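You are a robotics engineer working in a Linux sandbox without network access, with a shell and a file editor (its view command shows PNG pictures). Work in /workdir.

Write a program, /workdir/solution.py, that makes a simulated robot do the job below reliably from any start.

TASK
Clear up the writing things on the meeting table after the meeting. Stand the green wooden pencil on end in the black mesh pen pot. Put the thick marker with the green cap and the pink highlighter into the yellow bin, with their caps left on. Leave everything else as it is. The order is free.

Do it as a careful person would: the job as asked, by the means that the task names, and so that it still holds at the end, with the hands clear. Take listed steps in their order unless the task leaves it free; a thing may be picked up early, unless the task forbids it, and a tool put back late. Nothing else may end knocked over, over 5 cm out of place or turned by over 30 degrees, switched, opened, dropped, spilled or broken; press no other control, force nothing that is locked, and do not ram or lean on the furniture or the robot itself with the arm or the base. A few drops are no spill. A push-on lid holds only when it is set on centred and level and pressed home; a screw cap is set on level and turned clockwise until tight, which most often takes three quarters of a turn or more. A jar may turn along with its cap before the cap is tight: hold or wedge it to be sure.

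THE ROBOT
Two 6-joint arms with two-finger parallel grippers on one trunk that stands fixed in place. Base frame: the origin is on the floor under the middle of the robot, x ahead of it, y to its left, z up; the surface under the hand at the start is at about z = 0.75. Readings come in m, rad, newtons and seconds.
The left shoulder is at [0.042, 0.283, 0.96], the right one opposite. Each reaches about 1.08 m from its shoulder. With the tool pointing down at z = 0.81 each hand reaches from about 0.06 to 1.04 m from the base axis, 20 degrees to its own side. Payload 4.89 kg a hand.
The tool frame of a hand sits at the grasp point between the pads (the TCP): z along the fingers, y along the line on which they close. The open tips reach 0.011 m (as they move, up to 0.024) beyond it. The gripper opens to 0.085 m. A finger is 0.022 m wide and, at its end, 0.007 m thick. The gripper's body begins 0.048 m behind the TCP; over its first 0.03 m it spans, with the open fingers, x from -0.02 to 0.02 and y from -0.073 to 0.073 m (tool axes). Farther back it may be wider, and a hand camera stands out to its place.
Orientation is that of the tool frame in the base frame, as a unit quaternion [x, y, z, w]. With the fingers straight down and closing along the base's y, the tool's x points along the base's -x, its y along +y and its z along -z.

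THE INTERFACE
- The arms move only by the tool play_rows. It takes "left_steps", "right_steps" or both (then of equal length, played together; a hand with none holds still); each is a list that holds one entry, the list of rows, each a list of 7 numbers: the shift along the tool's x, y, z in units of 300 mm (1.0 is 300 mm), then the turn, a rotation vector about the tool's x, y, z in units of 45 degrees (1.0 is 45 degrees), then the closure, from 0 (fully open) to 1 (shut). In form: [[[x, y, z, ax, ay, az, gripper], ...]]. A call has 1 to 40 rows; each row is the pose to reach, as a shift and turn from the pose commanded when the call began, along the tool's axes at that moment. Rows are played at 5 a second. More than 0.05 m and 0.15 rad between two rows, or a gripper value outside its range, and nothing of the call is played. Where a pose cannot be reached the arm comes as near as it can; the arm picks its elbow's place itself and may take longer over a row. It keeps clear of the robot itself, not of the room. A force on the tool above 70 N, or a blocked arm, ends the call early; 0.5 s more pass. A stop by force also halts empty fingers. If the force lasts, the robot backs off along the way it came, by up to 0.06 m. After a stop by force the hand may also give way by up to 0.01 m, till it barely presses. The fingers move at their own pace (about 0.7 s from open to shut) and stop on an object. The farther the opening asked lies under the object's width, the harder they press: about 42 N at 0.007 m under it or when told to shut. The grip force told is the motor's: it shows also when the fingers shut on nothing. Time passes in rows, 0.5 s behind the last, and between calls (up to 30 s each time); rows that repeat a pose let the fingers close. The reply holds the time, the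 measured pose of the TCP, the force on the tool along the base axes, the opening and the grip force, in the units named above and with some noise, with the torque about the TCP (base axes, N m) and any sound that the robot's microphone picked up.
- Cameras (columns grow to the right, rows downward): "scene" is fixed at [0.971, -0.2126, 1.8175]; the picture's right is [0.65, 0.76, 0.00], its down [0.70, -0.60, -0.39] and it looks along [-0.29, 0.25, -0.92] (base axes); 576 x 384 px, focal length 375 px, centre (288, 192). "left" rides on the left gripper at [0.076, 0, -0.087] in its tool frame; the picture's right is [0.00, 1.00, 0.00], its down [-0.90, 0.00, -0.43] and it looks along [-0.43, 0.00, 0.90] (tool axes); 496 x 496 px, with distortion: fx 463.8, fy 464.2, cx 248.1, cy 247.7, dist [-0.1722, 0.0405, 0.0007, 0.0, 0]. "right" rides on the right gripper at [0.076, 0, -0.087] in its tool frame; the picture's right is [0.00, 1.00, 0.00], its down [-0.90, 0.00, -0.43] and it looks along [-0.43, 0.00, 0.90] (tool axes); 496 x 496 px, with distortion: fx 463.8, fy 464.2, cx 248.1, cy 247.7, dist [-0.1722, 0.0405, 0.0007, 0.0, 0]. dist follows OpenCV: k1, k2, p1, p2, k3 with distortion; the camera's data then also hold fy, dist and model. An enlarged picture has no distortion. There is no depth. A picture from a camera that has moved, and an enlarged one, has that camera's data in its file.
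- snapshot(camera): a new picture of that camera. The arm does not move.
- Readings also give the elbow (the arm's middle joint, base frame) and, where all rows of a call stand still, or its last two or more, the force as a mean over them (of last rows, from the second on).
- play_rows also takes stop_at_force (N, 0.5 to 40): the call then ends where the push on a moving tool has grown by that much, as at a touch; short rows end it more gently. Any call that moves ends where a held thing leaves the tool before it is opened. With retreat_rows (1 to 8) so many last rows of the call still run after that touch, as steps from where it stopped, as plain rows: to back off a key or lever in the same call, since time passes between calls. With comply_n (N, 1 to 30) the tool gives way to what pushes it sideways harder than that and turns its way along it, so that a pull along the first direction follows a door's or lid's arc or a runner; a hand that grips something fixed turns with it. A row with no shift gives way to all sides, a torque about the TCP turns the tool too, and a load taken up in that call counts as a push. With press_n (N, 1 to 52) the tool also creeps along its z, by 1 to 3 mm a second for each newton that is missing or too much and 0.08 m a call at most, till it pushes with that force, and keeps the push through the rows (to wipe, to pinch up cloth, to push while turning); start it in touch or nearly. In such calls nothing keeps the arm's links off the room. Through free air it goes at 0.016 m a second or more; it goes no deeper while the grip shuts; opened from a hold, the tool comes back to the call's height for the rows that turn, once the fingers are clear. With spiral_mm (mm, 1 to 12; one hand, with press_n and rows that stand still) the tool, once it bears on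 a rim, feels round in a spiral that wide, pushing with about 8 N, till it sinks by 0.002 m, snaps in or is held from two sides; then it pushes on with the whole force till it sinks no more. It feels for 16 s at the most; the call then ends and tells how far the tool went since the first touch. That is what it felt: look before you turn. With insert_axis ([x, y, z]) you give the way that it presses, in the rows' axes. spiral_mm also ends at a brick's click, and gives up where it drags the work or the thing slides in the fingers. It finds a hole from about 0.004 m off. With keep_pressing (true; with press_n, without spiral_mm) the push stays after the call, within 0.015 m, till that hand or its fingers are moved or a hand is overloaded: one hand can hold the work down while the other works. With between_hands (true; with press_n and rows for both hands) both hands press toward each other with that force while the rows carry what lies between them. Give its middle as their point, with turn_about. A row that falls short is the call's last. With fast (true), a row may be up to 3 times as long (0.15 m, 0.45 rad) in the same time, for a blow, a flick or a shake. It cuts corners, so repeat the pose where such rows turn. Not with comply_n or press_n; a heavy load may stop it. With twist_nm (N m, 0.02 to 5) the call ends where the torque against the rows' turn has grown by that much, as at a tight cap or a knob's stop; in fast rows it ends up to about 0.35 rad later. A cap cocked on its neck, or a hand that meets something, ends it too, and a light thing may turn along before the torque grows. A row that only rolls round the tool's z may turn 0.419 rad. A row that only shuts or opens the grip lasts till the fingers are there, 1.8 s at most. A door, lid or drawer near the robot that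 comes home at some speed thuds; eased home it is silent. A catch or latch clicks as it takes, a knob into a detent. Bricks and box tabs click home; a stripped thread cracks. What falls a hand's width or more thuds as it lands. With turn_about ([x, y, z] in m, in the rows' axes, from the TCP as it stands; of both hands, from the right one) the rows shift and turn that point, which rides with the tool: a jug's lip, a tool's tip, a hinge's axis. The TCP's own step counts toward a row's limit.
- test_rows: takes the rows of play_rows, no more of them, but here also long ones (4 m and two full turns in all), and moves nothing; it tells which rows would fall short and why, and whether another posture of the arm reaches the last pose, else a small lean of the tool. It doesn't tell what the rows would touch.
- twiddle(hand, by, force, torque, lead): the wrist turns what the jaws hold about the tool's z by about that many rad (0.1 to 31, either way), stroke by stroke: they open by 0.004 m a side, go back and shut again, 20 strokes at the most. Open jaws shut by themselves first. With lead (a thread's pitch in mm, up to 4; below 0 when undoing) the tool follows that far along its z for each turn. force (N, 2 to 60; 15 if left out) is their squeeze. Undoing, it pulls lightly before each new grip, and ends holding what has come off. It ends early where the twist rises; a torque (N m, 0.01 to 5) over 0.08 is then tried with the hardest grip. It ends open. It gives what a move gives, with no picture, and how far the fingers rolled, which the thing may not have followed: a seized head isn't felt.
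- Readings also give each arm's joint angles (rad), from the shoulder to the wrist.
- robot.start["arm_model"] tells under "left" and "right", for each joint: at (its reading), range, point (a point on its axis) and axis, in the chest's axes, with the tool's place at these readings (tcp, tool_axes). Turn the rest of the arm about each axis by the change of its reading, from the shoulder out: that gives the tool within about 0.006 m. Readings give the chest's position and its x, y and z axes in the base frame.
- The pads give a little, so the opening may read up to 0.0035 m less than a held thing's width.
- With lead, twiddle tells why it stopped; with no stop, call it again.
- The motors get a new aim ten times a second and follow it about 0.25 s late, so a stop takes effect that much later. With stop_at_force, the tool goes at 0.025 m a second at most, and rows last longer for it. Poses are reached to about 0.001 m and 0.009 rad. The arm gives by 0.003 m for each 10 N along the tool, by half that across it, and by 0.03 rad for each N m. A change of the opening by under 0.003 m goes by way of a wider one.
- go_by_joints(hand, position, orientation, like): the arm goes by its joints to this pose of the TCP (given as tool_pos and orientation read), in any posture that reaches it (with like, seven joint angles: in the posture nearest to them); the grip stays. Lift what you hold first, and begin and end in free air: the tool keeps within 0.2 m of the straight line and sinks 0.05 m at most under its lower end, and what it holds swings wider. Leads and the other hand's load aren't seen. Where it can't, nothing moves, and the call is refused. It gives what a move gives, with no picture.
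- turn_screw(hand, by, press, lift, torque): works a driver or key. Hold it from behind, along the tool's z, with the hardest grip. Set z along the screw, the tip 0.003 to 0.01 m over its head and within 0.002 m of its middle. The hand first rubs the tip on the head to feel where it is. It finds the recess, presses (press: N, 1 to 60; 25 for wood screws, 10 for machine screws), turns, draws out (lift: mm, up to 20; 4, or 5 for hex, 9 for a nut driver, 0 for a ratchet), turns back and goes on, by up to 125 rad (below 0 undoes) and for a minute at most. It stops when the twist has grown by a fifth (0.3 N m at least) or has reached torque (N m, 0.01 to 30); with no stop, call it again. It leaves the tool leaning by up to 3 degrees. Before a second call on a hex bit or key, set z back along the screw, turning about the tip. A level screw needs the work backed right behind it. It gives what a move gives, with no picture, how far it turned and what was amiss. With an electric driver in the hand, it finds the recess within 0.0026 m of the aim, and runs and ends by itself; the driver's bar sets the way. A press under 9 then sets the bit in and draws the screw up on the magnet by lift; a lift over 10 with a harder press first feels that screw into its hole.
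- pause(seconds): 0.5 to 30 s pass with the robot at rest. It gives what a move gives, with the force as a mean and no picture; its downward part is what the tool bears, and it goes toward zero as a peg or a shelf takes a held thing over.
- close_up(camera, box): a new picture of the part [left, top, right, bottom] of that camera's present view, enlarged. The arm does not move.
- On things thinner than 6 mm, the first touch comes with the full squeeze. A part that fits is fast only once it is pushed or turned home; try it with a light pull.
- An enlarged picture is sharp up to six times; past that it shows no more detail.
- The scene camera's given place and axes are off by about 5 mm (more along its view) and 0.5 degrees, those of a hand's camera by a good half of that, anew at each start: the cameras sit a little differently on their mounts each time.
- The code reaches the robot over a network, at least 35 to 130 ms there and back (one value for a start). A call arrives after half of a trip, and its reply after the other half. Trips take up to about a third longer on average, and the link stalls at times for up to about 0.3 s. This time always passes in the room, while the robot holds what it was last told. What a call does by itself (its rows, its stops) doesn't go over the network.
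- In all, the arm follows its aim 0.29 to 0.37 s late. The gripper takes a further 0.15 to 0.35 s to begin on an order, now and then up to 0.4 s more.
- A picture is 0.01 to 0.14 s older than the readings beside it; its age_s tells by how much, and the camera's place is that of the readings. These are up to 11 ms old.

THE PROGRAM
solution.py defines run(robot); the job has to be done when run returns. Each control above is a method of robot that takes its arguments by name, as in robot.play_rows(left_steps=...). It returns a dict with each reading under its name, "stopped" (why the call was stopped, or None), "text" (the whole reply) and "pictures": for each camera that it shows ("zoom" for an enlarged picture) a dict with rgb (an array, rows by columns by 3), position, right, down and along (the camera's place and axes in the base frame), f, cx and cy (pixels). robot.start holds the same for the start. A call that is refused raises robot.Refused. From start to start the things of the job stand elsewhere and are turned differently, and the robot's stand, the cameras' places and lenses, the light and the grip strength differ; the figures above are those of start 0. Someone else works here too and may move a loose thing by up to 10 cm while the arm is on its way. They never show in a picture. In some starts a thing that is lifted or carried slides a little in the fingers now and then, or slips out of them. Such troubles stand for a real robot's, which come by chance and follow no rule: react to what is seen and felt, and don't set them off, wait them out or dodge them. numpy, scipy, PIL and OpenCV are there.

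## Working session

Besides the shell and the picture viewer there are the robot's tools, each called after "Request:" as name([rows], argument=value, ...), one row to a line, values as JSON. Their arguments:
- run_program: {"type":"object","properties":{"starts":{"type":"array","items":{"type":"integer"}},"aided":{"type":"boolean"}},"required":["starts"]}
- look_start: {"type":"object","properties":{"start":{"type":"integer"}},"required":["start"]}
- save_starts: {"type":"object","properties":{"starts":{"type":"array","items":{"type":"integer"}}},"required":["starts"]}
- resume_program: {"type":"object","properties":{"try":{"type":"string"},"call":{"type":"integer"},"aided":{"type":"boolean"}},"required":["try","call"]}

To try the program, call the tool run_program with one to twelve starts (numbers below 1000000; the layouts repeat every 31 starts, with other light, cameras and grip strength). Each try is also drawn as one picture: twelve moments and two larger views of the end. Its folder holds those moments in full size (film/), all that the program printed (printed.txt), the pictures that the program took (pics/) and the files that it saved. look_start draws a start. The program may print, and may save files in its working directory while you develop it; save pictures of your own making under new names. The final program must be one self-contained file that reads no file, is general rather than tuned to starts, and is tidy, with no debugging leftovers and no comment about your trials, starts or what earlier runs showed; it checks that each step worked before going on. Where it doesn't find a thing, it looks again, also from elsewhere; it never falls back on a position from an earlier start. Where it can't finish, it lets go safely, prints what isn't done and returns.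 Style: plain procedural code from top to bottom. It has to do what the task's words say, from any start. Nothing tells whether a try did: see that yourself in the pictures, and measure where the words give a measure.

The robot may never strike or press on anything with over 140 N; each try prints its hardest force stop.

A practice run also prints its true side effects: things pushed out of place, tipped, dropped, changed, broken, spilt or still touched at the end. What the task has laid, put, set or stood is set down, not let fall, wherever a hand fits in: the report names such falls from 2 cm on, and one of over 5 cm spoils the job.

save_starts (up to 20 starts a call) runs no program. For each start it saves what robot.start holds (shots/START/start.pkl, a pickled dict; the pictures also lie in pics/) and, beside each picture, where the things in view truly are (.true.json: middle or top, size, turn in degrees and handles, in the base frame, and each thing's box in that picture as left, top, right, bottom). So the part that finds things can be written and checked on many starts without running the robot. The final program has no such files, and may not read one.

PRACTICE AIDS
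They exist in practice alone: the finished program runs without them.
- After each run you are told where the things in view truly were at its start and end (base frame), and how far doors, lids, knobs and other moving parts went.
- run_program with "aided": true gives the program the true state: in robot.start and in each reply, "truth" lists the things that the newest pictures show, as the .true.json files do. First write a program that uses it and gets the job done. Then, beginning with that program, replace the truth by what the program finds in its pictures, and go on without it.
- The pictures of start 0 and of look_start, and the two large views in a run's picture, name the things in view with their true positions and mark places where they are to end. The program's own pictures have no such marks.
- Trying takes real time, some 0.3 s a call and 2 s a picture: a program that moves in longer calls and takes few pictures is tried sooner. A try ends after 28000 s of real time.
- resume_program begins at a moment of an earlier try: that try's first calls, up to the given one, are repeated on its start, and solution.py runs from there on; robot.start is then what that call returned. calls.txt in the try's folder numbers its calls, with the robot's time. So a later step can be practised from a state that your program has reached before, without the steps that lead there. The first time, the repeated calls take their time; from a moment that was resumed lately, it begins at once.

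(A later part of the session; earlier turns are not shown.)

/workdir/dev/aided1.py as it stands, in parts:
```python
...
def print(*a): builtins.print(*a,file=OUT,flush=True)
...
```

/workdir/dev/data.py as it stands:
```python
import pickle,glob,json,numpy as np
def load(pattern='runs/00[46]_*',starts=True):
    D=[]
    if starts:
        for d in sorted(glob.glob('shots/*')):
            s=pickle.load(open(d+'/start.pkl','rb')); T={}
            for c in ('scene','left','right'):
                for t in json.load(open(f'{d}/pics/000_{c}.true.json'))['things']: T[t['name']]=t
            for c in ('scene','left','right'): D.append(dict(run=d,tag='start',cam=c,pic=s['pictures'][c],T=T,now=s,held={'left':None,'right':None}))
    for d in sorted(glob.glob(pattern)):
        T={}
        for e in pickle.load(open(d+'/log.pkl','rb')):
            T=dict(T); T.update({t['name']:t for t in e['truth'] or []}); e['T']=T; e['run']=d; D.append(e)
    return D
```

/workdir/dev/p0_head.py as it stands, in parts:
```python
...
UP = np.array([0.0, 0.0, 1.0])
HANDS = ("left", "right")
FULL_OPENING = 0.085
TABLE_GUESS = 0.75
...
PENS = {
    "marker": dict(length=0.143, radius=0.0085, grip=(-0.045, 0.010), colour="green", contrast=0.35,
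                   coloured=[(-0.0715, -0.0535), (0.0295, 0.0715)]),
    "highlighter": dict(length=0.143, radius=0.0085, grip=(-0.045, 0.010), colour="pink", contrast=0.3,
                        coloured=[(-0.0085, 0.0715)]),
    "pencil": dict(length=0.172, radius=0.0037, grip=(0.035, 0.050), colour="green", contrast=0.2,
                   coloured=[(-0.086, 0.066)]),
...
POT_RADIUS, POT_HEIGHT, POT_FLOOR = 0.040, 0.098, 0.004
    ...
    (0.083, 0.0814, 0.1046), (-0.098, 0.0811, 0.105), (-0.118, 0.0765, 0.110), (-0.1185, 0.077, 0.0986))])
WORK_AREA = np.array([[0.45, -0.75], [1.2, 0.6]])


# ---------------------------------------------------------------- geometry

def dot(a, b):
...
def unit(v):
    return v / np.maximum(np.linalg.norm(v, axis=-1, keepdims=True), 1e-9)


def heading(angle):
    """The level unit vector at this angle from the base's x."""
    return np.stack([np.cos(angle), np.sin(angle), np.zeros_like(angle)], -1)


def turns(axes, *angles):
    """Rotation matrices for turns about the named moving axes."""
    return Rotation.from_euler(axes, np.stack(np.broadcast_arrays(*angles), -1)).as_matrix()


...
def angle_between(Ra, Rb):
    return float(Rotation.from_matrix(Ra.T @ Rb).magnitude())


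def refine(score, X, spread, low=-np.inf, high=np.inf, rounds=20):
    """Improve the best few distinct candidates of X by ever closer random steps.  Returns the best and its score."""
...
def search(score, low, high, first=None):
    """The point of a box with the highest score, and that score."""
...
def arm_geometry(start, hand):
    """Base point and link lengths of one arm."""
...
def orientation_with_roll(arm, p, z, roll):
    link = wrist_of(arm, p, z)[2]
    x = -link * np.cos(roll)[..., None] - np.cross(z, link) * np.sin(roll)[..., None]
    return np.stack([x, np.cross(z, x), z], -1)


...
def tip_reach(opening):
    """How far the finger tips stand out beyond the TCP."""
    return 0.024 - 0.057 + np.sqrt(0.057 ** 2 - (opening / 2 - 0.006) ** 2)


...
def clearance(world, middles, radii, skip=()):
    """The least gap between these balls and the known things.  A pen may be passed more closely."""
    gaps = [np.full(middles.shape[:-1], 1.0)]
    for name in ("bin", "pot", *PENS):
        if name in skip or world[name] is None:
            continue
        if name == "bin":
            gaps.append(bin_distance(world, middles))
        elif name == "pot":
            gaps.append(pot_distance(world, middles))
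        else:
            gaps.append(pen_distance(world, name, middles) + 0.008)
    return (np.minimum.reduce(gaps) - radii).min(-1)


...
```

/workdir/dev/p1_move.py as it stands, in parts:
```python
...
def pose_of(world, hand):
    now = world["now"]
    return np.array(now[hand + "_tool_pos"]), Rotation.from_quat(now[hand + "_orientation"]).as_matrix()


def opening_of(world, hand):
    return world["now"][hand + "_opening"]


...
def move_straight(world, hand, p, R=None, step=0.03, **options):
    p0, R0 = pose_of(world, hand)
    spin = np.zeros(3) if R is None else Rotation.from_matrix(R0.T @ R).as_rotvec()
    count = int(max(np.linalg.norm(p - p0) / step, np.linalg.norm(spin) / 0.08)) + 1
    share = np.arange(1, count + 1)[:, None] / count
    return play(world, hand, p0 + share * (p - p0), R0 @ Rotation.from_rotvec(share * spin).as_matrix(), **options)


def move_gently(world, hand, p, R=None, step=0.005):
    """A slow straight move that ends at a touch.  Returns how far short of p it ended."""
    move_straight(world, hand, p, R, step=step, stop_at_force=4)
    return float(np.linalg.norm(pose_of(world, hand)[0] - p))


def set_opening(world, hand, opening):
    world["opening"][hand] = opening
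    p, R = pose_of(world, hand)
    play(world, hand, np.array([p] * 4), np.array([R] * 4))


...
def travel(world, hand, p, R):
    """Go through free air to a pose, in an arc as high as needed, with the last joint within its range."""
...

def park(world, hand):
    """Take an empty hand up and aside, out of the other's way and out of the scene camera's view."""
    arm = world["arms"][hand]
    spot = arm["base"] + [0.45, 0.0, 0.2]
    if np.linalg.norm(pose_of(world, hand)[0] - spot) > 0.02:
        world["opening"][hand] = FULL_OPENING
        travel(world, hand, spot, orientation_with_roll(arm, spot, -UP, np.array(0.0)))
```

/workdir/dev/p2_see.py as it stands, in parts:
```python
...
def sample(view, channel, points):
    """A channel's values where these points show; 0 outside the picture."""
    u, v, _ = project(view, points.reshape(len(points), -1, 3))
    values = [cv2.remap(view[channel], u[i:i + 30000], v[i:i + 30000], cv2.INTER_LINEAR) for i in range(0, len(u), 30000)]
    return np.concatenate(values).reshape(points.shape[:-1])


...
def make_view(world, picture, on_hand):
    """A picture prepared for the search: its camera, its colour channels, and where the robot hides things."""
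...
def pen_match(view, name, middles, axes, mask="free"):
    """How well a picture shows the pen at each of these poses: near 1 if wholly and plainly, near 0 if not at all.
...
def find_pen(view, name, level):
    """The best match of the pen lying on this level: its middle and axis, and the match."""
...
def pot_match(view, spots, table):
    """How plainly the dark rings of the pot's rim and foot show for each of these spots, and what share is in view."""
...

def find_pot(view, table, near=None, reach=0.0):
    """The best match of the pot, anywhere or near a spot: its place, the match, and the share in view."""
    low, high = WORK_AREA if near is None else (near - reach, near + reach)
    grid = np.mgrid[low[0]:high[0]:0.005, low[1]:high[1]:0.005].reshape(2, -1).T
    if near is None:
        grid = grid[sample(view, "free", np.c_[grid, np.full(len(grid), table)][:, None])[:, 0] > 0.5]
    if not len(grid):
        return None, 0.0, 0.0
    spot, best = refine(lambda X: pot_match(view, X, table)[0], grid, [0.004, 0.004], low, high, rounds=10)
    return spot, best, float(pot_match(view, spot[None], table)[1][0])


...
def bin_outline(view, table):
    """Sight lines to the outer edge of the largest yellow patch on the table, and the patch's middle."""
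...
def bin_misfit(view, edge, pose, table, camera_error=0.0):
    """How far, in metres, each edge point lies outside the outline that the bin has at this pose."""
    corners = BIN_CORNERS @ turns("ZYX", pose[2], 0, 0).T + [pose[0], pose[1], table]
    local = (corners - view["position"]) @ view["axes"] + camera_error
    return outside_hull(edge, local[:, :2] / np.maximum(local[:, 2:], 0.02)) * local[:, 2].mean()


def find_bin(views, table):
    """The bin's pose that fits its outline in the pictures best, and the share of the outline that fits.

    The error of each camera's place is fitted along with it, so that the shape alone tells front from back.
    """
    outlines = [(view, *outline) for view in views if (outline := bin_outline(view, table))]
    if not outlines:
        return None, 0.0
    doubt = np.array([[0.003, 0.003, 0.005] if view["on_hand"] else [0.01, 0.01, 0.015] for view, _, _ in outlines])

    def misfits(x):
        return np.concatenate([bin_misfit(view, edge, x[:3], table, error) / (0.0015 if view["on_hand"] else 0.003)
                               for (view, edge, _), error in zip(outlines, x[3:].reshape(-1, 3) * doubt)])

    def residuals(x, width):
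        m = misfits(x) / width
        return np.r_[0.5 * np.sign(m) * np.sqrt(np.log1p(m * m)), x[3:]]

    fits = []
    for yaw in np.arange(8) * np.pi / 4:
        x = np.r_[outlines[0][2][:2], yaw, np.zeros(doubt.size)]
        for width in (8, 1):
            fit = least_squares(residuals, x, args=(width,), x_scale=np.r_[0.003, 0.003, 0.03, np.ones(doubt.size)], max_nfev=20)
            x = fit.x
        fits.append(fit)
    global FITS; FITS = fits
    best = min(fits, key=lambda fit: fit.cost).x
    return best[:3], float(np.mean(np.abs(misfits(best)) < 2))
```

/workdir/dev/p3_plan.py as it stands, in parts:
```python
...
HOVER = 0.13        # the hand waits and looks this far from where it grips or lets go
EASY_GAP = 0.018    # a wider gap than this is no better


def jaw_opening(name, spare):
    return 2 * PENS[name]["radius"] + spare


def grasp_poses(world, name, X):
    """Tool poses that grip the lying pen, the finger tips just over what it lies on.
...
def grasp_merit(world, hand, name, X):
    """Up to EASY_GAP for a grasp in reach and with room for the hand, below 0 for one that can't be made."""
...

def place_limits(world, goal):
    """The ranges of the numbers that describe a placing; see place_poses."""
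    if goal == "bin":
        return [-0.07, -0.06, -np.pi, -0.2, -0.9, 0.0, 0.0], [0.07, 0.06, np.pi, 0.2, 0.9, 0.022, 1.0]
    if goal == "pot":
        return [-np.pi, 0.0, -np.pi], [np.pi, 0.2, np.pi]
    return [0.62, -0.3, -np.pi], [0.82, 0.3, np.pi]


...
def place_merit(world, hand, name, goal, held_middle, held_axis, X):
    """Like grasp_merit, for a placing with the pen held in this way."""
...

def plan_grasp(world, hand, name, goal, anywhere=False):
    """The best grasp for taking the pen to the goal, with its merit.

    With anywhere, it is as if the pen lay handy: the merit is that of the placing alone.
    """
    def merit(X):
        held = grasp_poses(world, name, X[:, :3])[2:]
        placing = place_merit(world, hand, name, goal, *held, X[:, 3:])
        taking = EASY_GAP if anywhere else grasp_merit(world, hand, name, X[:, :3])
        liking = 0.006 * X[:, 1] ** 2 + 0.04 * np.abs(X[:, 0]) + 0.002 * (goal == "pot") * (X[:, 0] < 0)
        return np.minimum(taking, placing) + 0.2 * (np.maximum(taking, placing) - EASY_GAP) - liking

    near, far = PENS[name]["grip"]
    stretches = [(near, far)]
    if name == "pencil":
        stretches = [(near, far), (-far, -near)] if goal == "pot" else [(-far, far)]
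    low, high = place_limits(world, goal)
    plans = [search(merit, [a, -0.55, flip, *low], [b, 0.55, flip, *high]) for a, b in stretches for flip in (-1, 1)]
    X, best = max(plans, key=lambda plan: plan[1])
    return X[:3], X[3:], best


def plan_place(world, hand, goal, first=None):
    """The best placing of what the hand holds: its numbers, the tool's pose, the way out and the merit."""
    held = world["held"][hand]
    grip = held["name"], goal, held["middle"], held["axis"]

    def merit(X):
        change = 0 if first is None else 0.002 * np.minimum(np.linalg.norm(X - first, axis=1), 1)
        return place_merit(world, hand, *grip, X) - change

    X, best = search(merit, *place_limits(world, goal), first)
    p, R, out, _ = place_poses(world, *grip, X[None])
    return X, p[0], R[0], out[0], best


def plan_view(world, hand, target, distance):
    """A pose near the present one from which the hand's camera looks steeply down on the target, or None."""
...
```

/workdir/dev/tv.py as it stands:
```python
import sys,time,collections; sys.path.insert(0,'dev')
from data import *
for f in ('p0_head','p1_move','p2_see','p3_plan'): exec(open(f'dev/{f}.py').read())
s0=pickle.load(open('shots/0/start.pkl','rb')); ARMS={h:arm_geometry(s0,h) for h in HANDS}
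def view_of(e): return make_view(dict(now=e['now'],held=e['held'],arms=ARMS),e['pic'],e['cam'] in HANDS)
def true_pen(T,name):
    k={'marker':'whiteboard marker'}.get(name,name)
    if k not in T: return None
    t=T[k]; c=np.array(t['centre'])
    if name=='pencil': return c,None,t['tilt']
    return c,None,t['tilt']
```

View /workdir/dev/m1.png

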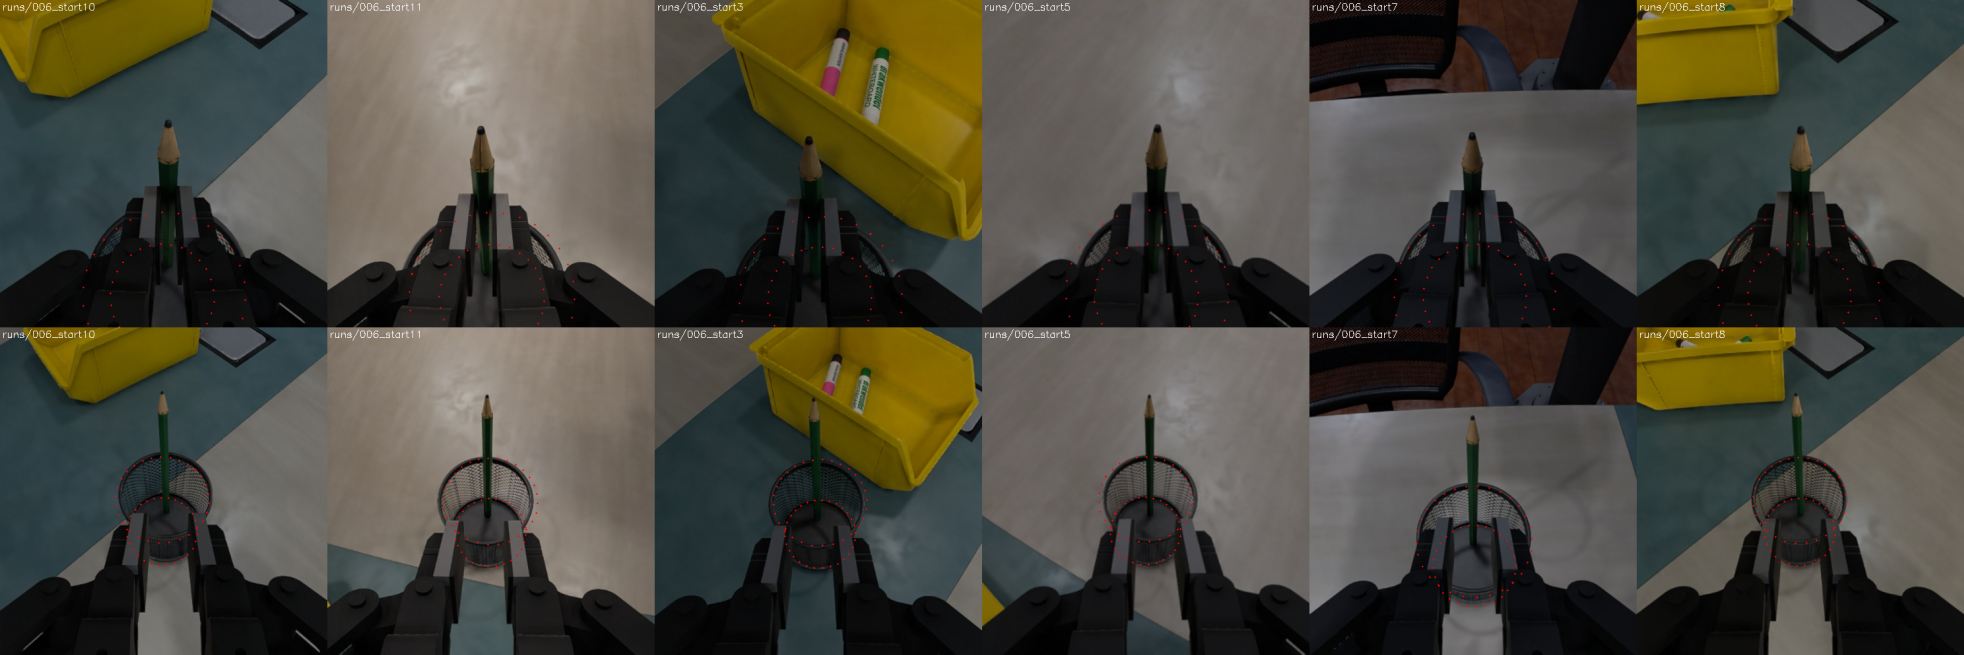

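```bash
cd /workdir && python3 - <<'E'
s=open('dev/p2_see.py').read()
s=s[:s.index('def find_bin(')]+'''def find_bin(view, table):
    """The bin's pose that fits its outline in the picture best, and the share of the outline that fits.

    The error of the camera's place is fitted along with it, so that the shape alone tells front from back.
    """
    outline = bin_outline(view, table)
    if outline is None:
        return None, 0.0
    edge, middle = outline
    grain, doubt = (0.0015, [0.003, 0.003, 0.005]) if view["on_hand"] else (0.003, [0.01, 0.01, 0.015])

    def misfit(x):
        return bin_misfit(view, edge, x[:3], table, x[3:] * doubt) / grain

    def residuals(x, width):
        m = misfit(x) / width
        return np.r_[0.5 * np.sign(m) * np.sqrt(np.log1p(m * m)), x[3:]]

    def fit(x, width):
        return least_squares(residuals, x, args=(width,), x_scale=[0.003, 0.003, 0.03, 1, 1, 1], max_nfev=20)

    fits = [fit(fit([*middle[:2], yaw, 0, 0, 0], 8).x, 1) for yaw in np.arange(8) * np.pi / 4]
    best = min(fits, key=lambda result: result.cost).x
    return best[:3], float(np.mean(np.abs(misfit(best)) < 2))


def find(world, view, name):
    """Where the picture plainly shows the bin, the pot or a lying pen; None if it doesn't."""
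    finder, least = {"bin": (find_bin, 0.85), "pot": (find_pot, 0.45)}.get(name, (None, 0.42))
    found, match = finder(view, world["table"]) if finder else find_pen(view, name, world["table"])
    return found if match > least else None


def bin_is_still_there(world, view):
    outline = bin_outline(view, world["table"])
    return outline is not None and np.mean(np.abs(bin_misfit(view, outline[0], world["bin"], world["table"])) < 0.014) > 0.8


def pot_is_still_there(world, view):
    _, match, share = find_pot(view, world["table"], world["pot"], 0.012 if view["on_hand"] else 0.025)
    return match > max(0.15, 0.55 * share)


def pen_is_still_there(world, view, name):
    middle, axis = world[name]
    shifts = np.mgrid[-5:6, -5:6, :1].reshape(3, -1).T / 1000
    return pen_match(view, name, middle + shifts, np.tile(axis, (len(shifts), 1))).max() > 0.3


def shows_in_bin(world, view, name):
    """Whether at least two square centimetres of the pen's colour show over the bin's floor."""
    x, y, yaw = world["bin"]
    floor = np.mgrid[-94:100:2, -68:69:2, 15:16].reshape(3, -1).T / 1000
    points = floor @ turns("ZYX", yaw, 0, 0).T + [x, y, world["table"]]
    return (sample(view, PENS[name]["colour"], points[:, None]) > 0.25).sum() * 0.002 ** 2 > 2e-4


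def find_standing_pencil(world, views):
    """The middle and axis of the pencil if all these pictures show it standing in the pot, else None."""
    def poses(X):
        foot = X[:, :1] * heading(X[:, 1]) + POT_FLOOR * UP
        axes = unit(X[:, 2:3] * heading(X[:, 3]) + POT_HEIGHT * UP - foot)
        return [*world["pot"], world["table"]] + foot + PENS["pencil"]["length"] / 2 * axes, axes

    def match(X):
        middles, axes = poses(X)
        return np.max([np.mean([pen_match(view, "pencil", middles, up * axes) for view in views], 0) for up in (1, -1)], 0)

    X, best = search(match, [0, -4, 0.025, -4], [POT_RADIUS, 4, POT_RADIUS + 0.003, 4])
    middles, axes = poses(X[None])
    return (middles[0], axes[0]) if best > 0.3 else None
'''
s=s.replace('''def find_pot(view, table, near=None, reach=0.0):
    """The best match of the pot, anywhere or near a spot: its place, the match, and the share in view."""
    low, high = WORK_AREA if near is None else (near - reach, near + reach)
    grid = np.mgrid[low[0]:high[0]:0.005, low[1]:high[1]:0.005].reshape(2, -1).T
    if near is None:
        grid = grid[sample(view, "free", np.c_[grid, np.full(len(grid), table)][:, None])[:, 0] > 0.5]
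    if not len(grid):
        return None, 0.0, 0.0
    spot, best = refine(lambda X: pot_match(view, X, table)[0], grid, [0.004, 0.004], low, high, rounds=10)
    return spot, best, float(pot_match(view, spot[None], table)[1][0])
''','''def find_pot(view, table):
    """The best match of the pot: its place and the match."""
    low, high = WORK_AREA
    grid = np.mgrid[low[0]:high[0]:0.005, low[1]:high[1]:0.005].reshape(2, -1).T
    grid = grid[sample(view, "free", np.c_[grid, np.full(len(grid), table)][:, None])[:, 0] > 0.5]
    if not len(grid):
        return None, 0.0
    return refine(lambda X: pot_match(view, X, table)[0], grid, [0.004, 0.004], low, high, rounds=10)
''')
s=s.replace('''    _, match, share = find_pot(view, world["table"], world["pot"], 0.012 if view["on_hand"] else 0.025)
    return match > max(0.15, 0.55 * share)
''','''    shifts = np.mgrid[-10:11, -10:11].reshape(2, -1).T * (0.001 if view["on_hand"] else 0.002)
    match, share = pot_match(view, world["pot"] + shifts, world["table"])
    return (match > np.maximum(0.15, 0.55 * share)).any()
''')
s=s.replace('''    finder, least = {"bin": (find_bin, 0.85), "pot": (find_pot, 0.45)}.get(name, (None, 0.42))
    found, match = finder(view, world["table"]) if finder else find_pen(view, name, world["table"])
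    return found if match > least else None
''','''    if name == "bin":
        found, match = find_bin(view, world["table"])
    elif name == "pot":
        found, match = find_pot(view, world["table"])
    else:
        found, match = find_pen(view, name, world["table"])
    return found if match > {"bin": 0.85, "pot": 0.45}.get(name, 0.42) else None
''')
open('dev/p2_see.py','w').write(s)

s=open('dev/p3_plan.py').read()
old=s[s.index('def plan_grasp'):s.index('def plan_place')]
new='''def plan_grasp(world, hand, name, goal, first=None):
    """The best grasp for taking the pen to the goal: its numbers, followed by those of the placing, and its merit.

    A first plan, where one is given, is kept to unless another is clearly better.
    """
    def merit(X):
        held = grasp_poses(world, name, X[:, :3])[2:]
        placing = place_merit(world, hand, name, goal, *held, X[:, 3:])
        taking = grasp_merit(world, hand, name, X[:, :3])
        liking = 0.006 * X[:, 1] ** 2 + 0.04 * np.abs(X[:, 0]) + 0.002 * (goal == "pot") * (X[:, 0] < 0)
        change = 0 if first is None else 0.002 * np.minimum(np.linalg.norm(X[:, :3] - first[:3], axis=1), 2)
        return np.minimum(taking, placing) + 0.2 * (np.maximum(taking, placing) - EASY_GAP) - liking - change

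    near, far = PENS[name]["grip"]
    stretches = [(near, far)]
    if name == "pencil":
        stretches = [(near, far), (-far, -near)] if goal == "pot" else [(-far, far)]
    low, high = place_limits(world, goal)
    plans = [search(merit, [a, -0.55, flip, *low], [b, 0.55, flip, *high], first) for a, b in stretches for flip in (-1, 1)]
    return max(plans, key=lambda plan: plan[1])


'''
s=s.replace(old,new).replace("place_limits(world, goal)","place_limits(goal)")
open('dev/p3_plan.py','w').write(s)

s=open('dev/p1_move.py').read()
old=s[s.index('def park'):]
new='''def park(world, hand):
    """Take a hand up and aside, out of the other's way and out of the scene camera's view."""
    arm = world["arms"][hand]
    spot = arm["base"] + [0.45, 0.0, 0.2]
    if np.linalg.norm(pose_of(world, hand)[0] - spot) > 0.02:
        travel(world, hand, spot, orientation_with_roll(arm, spot, -UP, np.array(0.0)))
'''
s=s.replace(old,new); open('dev/p1_move.py','w').write(s)

s=open('dev/p0_head.py').read()
s=s.replace('"marker": dict(length=0.143, radius=0.0085, grip','"marker": dict(goal="bin", length=0.143, radius=0.0085, grip').replace('"highlighter": dict(length','"highlighter": dict(goal="bin", length').replace('"pencil": dict(length','"pencil": dict(goal="pot", length')
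s+='''

def spot_of(world, name):
    """The middle of a thing whose place is known."""
    return world[name][0] if name in PENS else np.array([*world[name][:2], world["table"] + 0.05])
'''
open('dev/p0_head.py','w').write(s)
E
cat > dev/p4_job.py <<'E'


# ---------------------------------------------------------------- looking

def look(world, camera):
    world["now"] = world["robot"].snapshot(camera=camera)
    return make_view(world, world["now"]["pictures"][camera], camera in HANDS)


def look_down_at(world, hand, target, distance):
    """A picture of the hand's camera from above the target, or from where it is if it can't get there."""
    if not world["held"][hand]:
        world["opening"][hand] = FULL_OPENING
    pose = plan_view(world, hand, target, distance)
    if pose is not None:
        travel(world, hand, *pose)
    return look(world, hand)


def hand_near(world, spot):
    """The hand on this spot's side, with the other one out of its way."""
    hand, other = HANDS if spot[1] > 0 else HANDS[::-1]
    park(world, other)
    return hand


def survey(world):
    """Note where the scene camera shows the things, with both hands out of its way."""
    for hand in HANDS:
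        park(world, hand)
    view = look(world, "scene")
    for name in ("bin", "pot", *PENS):
        found = find(world, view, name)
        if name in world["done"]:
            goal = world[PENS[name]["goal"]]
            if found is None or goal is None or np.linalg.norm(found[0][:2] - goal[:2]) < 0.14:
                continue
            world["done"].remove(name)
        world[name] = found


def seek(world, name):
    """Search the table with the hands' cameras for a thing that the scene camera doesn't show."""
    for x, y in SEARCH_SPOTS:
        spot = np.array([x, y, world["table"]])
        world[name] = find(world, look_down_at(world, hand_near(world, spot), spot, 0.5), name)
        if world[name] is not None:
            return True
    return False


def inspect(world, hand, name):
    """Measure the bin's or the pot's place from right above, following it if it was moved.  Returns the picture or None."""
    for _ in range(4):
        expected = spot_of(world, name)
        view = look_down_at(world, hand, expected, 0.36)
        found = find(world, view, name)
        if found is None:
            park(world, hand)
            view, found = None, find(world, look(world, "scene"), name)
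        if found is None:
            return None
        world[name] = found
        if view is not None and np.linalg.norm(spot_of(world, name) - expected) < 0.04:
            for pen in world["done"] & {"marker", "highlighter"} if name == "bin" else ():
                world[pen] = find(world, view, pen)
            return view
    return None


def is_home(world, hand, name):
    """Look whether the pen lies in the bin or stands in the pot, whichever is its goal."""
    goal = PENS[name]["goal"]
    view = inspect(world, hand, goal)
    if view is None:
        return False
    if goal == "bin":
        home = shows_in_bin(world, view, name)
        if home:
            world[name] = find(world, view, name)
        return home
    side = 0.08 * view["axes"][:, 0]
    views = [look_down_at(world, hand, spot_of(world, "pot") + way * side, 0.42) for way in (-1, 1)]
    standing = find_standing_pencil(world, views)
    world[name] = standing or world[name]
    return standing is not None


# ---------------------------------------------------------------- taking and setting down

def holds(world, hand):
    """Whether the fingers still stand apart by about the held pen's width."""
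    held = world["held"][hand]
    if held and not 1.2 * PENS[held["name"]]["radius"] < opening_of(world, hand) < 2 * PENS[held["name"]]["radius"] + 0.005:
        world["held"][hand] = None
    return world["held"][hand] is not None


def come_over_pen(world, hand, name, goal, plan):
    """Bring the open fingers close over the pen, as often as it takes to see it where the plan has it.

    Returns the plan as it then stands, or None.
    """
    for _ in range(5):
        p, R = (part[0] for part in grasp_poses(world, name, plan[None, :3])[:2])
        world["opening"][hand] = FULL_OPENING
        travel(world, hand, p + HOVER * unit(UP - R[:, 2]), R)
        world[name] = find(world, look(world, hand), name)
        if world[name] is None:
            return None
        plan, merit = plan_grasp(world, hand, name, goal, plan)
        if merit < LEAST_MERIT:
            return None
        before, (p, R) = (p, R), (part[0] for part in grasp_poses(world, name, plan[None, :3])[:2])
        if np.linalg.norm(p - before[0]) > 0.025 or angle_between(R, before[1]) > 0.25:
            continue
        out = unit(UP - R[:, 2])
        world["opening"][hand] = jaw_opening(name, 0.022)
        move_straight(world, hand, p + HOVER * out, R)
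        if (move_straight(world, hand, p + 0.04 * out, R, step=0.02, stop_at_force=4)
                and pen_is_still_there(world, look(world, hand), name)):
            return plan
        move_straight(world, hand, p + HOVER * out, R)
    return None


def pick_up(world, hand, name, grasp):
    """Feel down to what the pen lies on, grip it just above that and lift it."""
    p, R = (part[0] for part in grasp_poses(world, name, grasp[None])[:2])
    out = unit(UP - R[:, 2])
    if move_gently(world, hand, p + 0.005 * out, R) < 0.002:
        move_gently(world, hand, p - 0.012 * UP, R, step=0.0015)
    touch = pose_of(world, hand)[0]
    growth = tip_reach(2 * PENS[name]["radius"]) - tip_reach(world["opening"][hand])
    move_straight(world, hand, touch + (0.0007 + growth) * UP, R)
    if touch[2] < p[2] + 0.01:
        set_opening(world, hand, 0.0)
        tcp, turned = pose_of(world, hand)
        middle, axis = world[name]
        middle = middle + (tcp[2] - p[2]) * UP
        world["held"][hand] = dict(name=name, middle=turned.T @ (middle - tcp) * [1, 0, 1], axis=turned.T @ axis)
        world[name] = None
    if not holds(world, hand):
        set_opening(world, hand, jaw_opening(name, 0.022))
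    move_straight(world, hand, p + HOVER * out, R, step=0.02)
    return holds(world, hand)


def let_go(world, hand, out):
    """Open just enough to free the pen, note where it was left, and draw the hand out."""
    held = world["held"][hand]
    p, R = pose_of(world, hand)
    set_opening(world, hand, jaw_opening(held["name"], 0.010))
    world["held"][hand], world[held["name"]] = None, (p + R @ held["middle"], R @ held["axis"])
    if move_gently(world, hand, p + HOVER * out, R) > 0.01:
        move_straight(world, hand, pose_of(world, hand)[0] + HOVER * UP, step=0.01, comply_n=3)


def lay_down(world, hand, p, R, out):
    """Lower the pen till it touches and let go, unless it is stopped too high."""
    if move_gently(world, hand, p, R) > 0.022 or not holds(world, hand):
        return False
    if world["now"]["stopped"]:
        move_straight(world, hand, pose_of(world, hand)[0] + 0.003 * UP)
    let_go(world, hand, out)
    return True


def stand_in_pot(world, hand, p, R, placing):
    """Lower the pencil in the pot's middle, see that the pot is round it, rest it on rim and floor and let go."""
    way, lean, _ = placing
    if move_gently(world, hand, p + 0.012 * UP, R) > 0.008 or not holds(world, hand):
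        return False
    if not (pot_is_still_there(world, look(world, hand)) or pot_is_still_there(world, look(world, "scene"))):
        return False
    p = p + heading(way) * (POT_RADIUS - 0.008 - (POT_HEIGHT - POT_FLOOR) * np.tan(lean))
    move_gently(world, hand, p + 0.008 * UP, R)
    move_gently(world, hand, p - 0.012 * UP, R, step=0.002)
    if not holds(world, hand):
        return False
    let_go(world, hand, -R[:, 2])
    return True


def set_down(world, hand, goal, placing=None):
    """Carry the held pen to its goal and leave it there.  After a bad start the hand comes up and looks again."""
    for _ in range(4):
        if (goal != "table" and inspect(world, hand, goal) is None) or not holds(world, hand):
            return False
        placing, p, R, out, merit = plan_place(world, hand, goal, placing)
        if merit < LEAST_MERIT and goal != "table":
            return False
        arrived = travel(world, hand, p + HOVER * out, R)
        if not holds(world, hand):
            return False
        if not arrived or (goal == "bin" and not bin_is_still_there(world, look(world, hand))):
            continue
        if stand_in_pot(world, hand, p, R, placing) if goal == "pot" else lay_down(world, hand, p, R, out):
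            return True
        move_gently(world, hand, p + HOVER * out, R)
    return False


# ---------------------------------------------------------------- the job

def best_plan(world, name, goal):
    """The hand that can take the pen to the goal best, its plan and the merit.  A hand rather keeps to its own side."""
    side = np.clip(spot_of(world, name)[1] + (0 if goal == "table" else world[goal][1]), -0.2, 0.2)
    plans = [(hand, *plan_grasp(world, hand, name, goal)) for hand in HANDS]
    return max(plans, key=lambda plan: plan[2] + 0.01 * side * world["arms"][plan[0]]["side"])


def clear_away(world, name):
    """One attempt at one pen.  True if it is then seen at its goal."""
    goal = PENS[name]["goal"]
    if any(world[thing] is None and not seek(world, thing) and thing == goal for thing in ("bin", "pot")):
        return False
    if world[name] is None or np.linalg.norm(spot_of(world, name)[:2] - world[goal][:2]) < 0.1:
        if is_home(world, hand_near(world, world[goal]), name):
            return True
        if world[name] is None and not seek(world, name):
            return False

    hand, plan, merit = best_plan(world, name, goal)
    if merit < FAIR_MERIT and name not in world["shifted"]:
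        shift = best_plan(world, name, "table")
        if shift[2] > merit + 0.01:
            world["shifted"].add(name)
            goal, (hand, plan, merit) = "table", shift
    if merit < LEAST_MERIT:
        return False
    park(world, HANDS[1 - HANDS.index(hand)])
    for thing in ("pot", "bin"):
        if world[thing] is not None and np.linalg.norm(spot_of(world, thing) - spot_of(world, name)) < 0.25:
            inspect(world, hand, thing)

    plan = come_over_pen(world, hand, name, goal, plan)
    if plan is None or not pick_up(world, hand, name, plan[:3]):
        return False
    return set_down(world, hand, goal, plan[3:]) and goal != "table" and is_home(world, hand, name)


def empty_hands(world):
    """Lay whatever a hand still holds on a free part of the table."""
    for hand in HANDS:
        if holds(world, hand):
            set_down(world, hand, "table")


def run(robot):
    start = robot.start
    world = dict(robot=robot, now=start, table=TABLE_GUESS, done=set(), shifted=set(), mounts={},
                 arms={hand: arm_geometry(start, hand) for hand in HANDS}, held=dict.fromkeys(HANDS),
                 opening=dict.fromkeys(HANDS, FULL_OPENING), **dict.fromkeys(("bin", "pot", *PENS)))
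    for hand in HANDS:
        p, R = pose_of(world, hand)
        camera = start["pictures"][hand]
        world["mounts"][hand] = R.T @ (camera["position"] - p), R.T @ camera["along"]

    attempts = dict.fromkeys(PENS, 0)
    while True:
        try:
            empty_hands(world)
            survey(world)
            waiting = [name for name in PENS if name not in world["done"] and attempts[name] < MOST_ATTEMPTS]
            if not waiting:
                break
            name = min(waiting, key=lambda pen: attempts[pen] // 3)
            attempts[name] += 1
            if clear_away(world, name):
                world["done"].add(name)
        except robot.Refused as refusal:
            print("A move was refused:", refusal)
            break

    for name in PENS:
        if name not in world["done"]:
            print(f"Not done: the {name} is not seen in the {PENS[name]['goal']}.")
E
python3 - <<'E'
s=open('/workdir/dev/p3_plan.py').read()
s=s.replace('''EASY_GAP = 0.018    # a wider gap than this is no better
''','''EASY_GAP = 0.018    # a wider gap than this is no better
FAIR_MERIT = -0.008  # below this a pen is first shifted to a handier place on the table
LEAST_MERIT = -0.03  # below this a plan isn't tried
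''')
open('/workdir/dev/p3_plan.py','w').write(s)
s=open('/workdir/dev/p0_head.py').read()
s=s.replace('''WORK_AREA = np.array([[0.45, -0.75], [1.2, 0.6]])
''','''WORK_AREA = np.array([[0.45, -0.75], [1.2, 0.6]])
SEARCH_SPOTS = [(0.68, 0.12), (0.68, 0.42), (0.95, 0.42), (0.95, 0.12),
                (0.95, -0.18), (0.92, -0.5), (0.68, -0.5), (0.68, -0.18)]
MOST_ATTEMPTS = 6
''')
open('/workdir/dev/p0_head.py','w').write(s)
E
cat > dev/tp.py <<'E'
exec(open('dev/tv.py').read()); exec(open('dev/p4_job.py').read())
for k in range(int(sys.argv[1]),20,2):
    s=pickle.load(open(f'shots/{k}/start.pkl','rb'))
    world=dict(now=s,table=0.75,arms=ARMS,held=dict.fromkeys(HANDS),opening=dict.fromkeys(HANDS,0.085),**dict.fromkeys(("bin","pot",*PENS)))
    v=make_view(world,s['pictures']['scene'],False); t0=time.time()
    for n in ("bin","pot",*PENS): world[n]=find(world,v,n)
    t1=time.time(); out=[]
    for n in PENS:
        h,plan,m=best_plan(world,n,PENS[n]['goal']); out.append((n[:3],h,round(m,4),np.round(plan[:3],2).tolist())); world[n]=None
    print(k,out,round(t1-t0,1),round(time.time()-t1),flush=True)
E
(OMP_NUM_THREADS=1 python3 dev/tp.py 0 > /tmp/a0 2>&1 & OMP_NUM_THREADS=1 python3 dev/tp.py 1 > /tmp/a1 2>&1; wait); cat /tmp/a0 /tmp/a1
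```

```text
0 [('mar', 'left', 0.0165, [-0.01, -0.22, -1.0]), ('hig', 'left', 0.0165, [-0.01, -0.22, -1.0]), ('pen', 'right', 0.0131, [0.04, 0.55, 1.0])] 2.4 18
2 [('mar', 'left', 0.009, [0.0, -0.25, -1.0]), ('hig', 'left', 0.009, [0.0, -0.25, -1.0]), ('pen', 'right', 0.0131, [0.04, 0.55, 1.0])] 2.0 18
4 [('mar', 'left', 0.0084, [-0.03, -0.05, -1.0]), ('hig', 'right', 0.0117, [-0.02, -0.21, 1.0]), ('pen', 'right', 0.0131, [0.04, 0.55, 1.0])] 2.4 17
6 [('mar', 'left', 0.007, [-0.0, 0.21, -1.0]), ('hig', 'right', 0.0167, [0.0, -0.16, -1.0]), ('pen', 'right', 0.0131, [0.04, 0.55, 1.0])] 2.5 17
8 [('mar', 'left', 0.0169, [-0.0, -0.21, 1.0]), ('hig', 'left', 0.0169, [-0.0, -0.21, 1.0]), ('pen', 'right', 0.0131, [0.04, 0.55, 1.0])] 2.0 18
10 [('mar', 'left', 0.0168, [-0.0, -0.18, 1.0]), ('hig', 'left', 0.0168, [-0.0, -0.18, 1.0]), ('pen', 'right', 0.0131, [0.04, 0.55, 1.0])] 1.7 17
12 [('mar', 'left', 0.0088, [-0.04, -0.5, -1.0]), ('hig', 'left', 0.0079, [0.0, -0.26, -1.0]), ('pen', 'right', 0.0131, [0.04, 0.55, 1.0])] 2.4 17
14 [('mar', 'left', 0.0141, [-0.0, -0.22, 1.0]), ('hig', 'left', 0.0142, [-0.01, -0.21, 1.0]), ('pen', 'right', 0.0131, [0.04, 0.55, 1.0])] 2.5 17
16 [('mar', 'left', 0.0102, [-0.01, -0.13, 1.0]), ('hig', 'right', 0.015, [-0.02, -0.01, -1.0]), ('pen', 'right', 0.0131, [0.04, 0.55, 1.0])] 2.1 17
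18 [('mar', 'left', 0.0156, [0.01, -0.27, 1.0]), ('hig', 'left', 0.0156, [0.01, -0.27, 1.0]), ('pen', 'right', 0.0131, [0.04, 0.55, 1.0])] 1.8 17
1 [('mar', 'left', 0.0153, [-0.01, -0.18, -1.0]), ('hig', 'left', 0.016, [-0.01, -0.19, 1.0]), ('pen', 'right', 0.0131, [0.04, 0.55, 1.0])] 2.4 18
3 [('mar', 'left', 0.0049, [0.01, -0.5, 1.0]), ('hig', 'left', 0.0051, [0.01, -0.54, 1.0]), ('pen', 'right', 0.0131, [0.04, 0.55, 1.0])] 2.1 19
5 [('mar', 'left', -0.0099, [-0.03, -0.3, 1.0]), ('hig', 'right', 0.0037, [-0.0, -0.18, -1.0]), ('pen', 'right', 0.0131, [0.04, 0.55, 1.0])] 2.1 17
Traceback (most recent call last):
  File "/workdir/dev/tp.py", line 9, in <module>
    h,plan,m=best_plan(world,n,PENS[n]['goal']); out.append((n[:3],h,round(m,4),np.round(plan[:3],2).tolist())); world[n]=None
             ~~~~~~~~~^^^^^^^^^^^^^^^^^^^^^^^^^
  File "<string>", line 208, in best_plan
  File "<string>", line 236, in spot_of
TypeError: 'NoneType' object is not subscriptable
```

```bash
cd /workdir && cat > dev/ts.py <<'E'
exec(open('dev/tv.py').read())
D=[e for e in load('none') if e['cam']=='scene']
for e in D:
    v=view_of(e); out=[]
    for n in PENS:
        pose,m=find_pen(v,n,0.75); tp=true_pen(e['T'],n)
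        out.append((n[:3],round(m,2),None if pose is None else round(1e3*float(np.linalg.norm(pose[0]-tp[0]))), None if pose is None else round(np.degrees(np.arctan2(pose[1][1],pose[1][0])))))
    print(e['run'],out,round(find_pot(v,.75)[1],2))
E
python3 dev/ts.py
```

```text
shots/0 [('mar', 0.48, 14, -64), ('hig', 0.86, 12, -63), ('pen', 0.72, 12, 110)] 0.72
shots/1 [('mar', 0.67, 6, -65), ('hig', 0.89, 7, -64), ('pen', 0.67, 5, 110)] 0.8
shots/10 [('mar', 0.63, 13, -64), ('hig', 0.87, 11, -62), ('pen', 0.67, 8, 111)] 0.53
shots/11 [('mar', 0.69, 3, -64), ('hig', 0.9, 2, -63), ('pen', 0.65, 4, 110)] 0.8
shots/12 [('mar', 0.67, 6, -65), ('hig', 0.89, 8, -64), ('pen', 0.67, 5, 110)] 0.82
shots/13 [('mar', 0.72, 2, -65), ('hig', 0.89, 4, -64), ('pen', 0.76, 6, 110)] 0.8
shots/14 [('mar', 0.55, 9, -65), ('hig', 0.87, 10, -63), ('pen', 0.62, 14, 110)] 0.91
shots/15 [('mar', 0.59, 12, -65), ('hig', 0.88, 10, -63), ('pen', 0.66, 5, 110)] 0.76
shots/16 [('mar', 0.59, 7, -65), ('hig', 0.87, 5, -64), ('pen', 0.62, 6, 109)] 0.85
shots/17 [('mar', 0.63, 11, -65), ('hig', 0.9, 10, -64), ('pen', 0.74, 10, 110)] 0.95
shots/18 [('mar', 0.68, 6, -64), ('hig', 0.89, 5, -63), ('pen', 0.66, 10, 110)] 0.83
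shots/19 [('mar', 0.62, 10, -64), ('hig', 0.88, 8, -63), ('pen', 0.63, 5, 110)] 0.7
shots/2 [('mar', 0.64, 11, -66), ('hig', 0.9, 9, -64), ('pen', 0.74, 9, 110)] 0.78
shots/3 [('mar', 0.63, 10, -65), ('hig', 0.86, 11, -64), ('pen', 0.62, 18, 110)] 0.54
shots/4 [('mar', 0.65, 2, -65), ('hig', 0.89, 2, -64), ('pen', 0.57, 6, 110)] 0.79
shots/5 [('mar', 0.64, 8, -65), ('hig', 0.89, 7, -64), ('pen', 0.58, 3, 110)] 0.89
shots/6 [('mar', 0.64, 1, -64), ('hig', 0.85, 4, -63), ('pen', 0.62, 4, 111)] 0.78
shots/7 [('mar', 0.44, 12, -65), ('hig', 0.85, 10, -65), ('pen', 0.36, 3, 110)] 0.77
shots/8 [('mar', 0.72, 3, -64), ('hig', 0.84, 5, -63), ('pen', 0.64, 8, 111)] 0.82
shots/9 [('mar', 0.65, 8, -64), ('hig', 0.88, 8, -64), ('pen', 0.54, 7, 110)] 0.75
```

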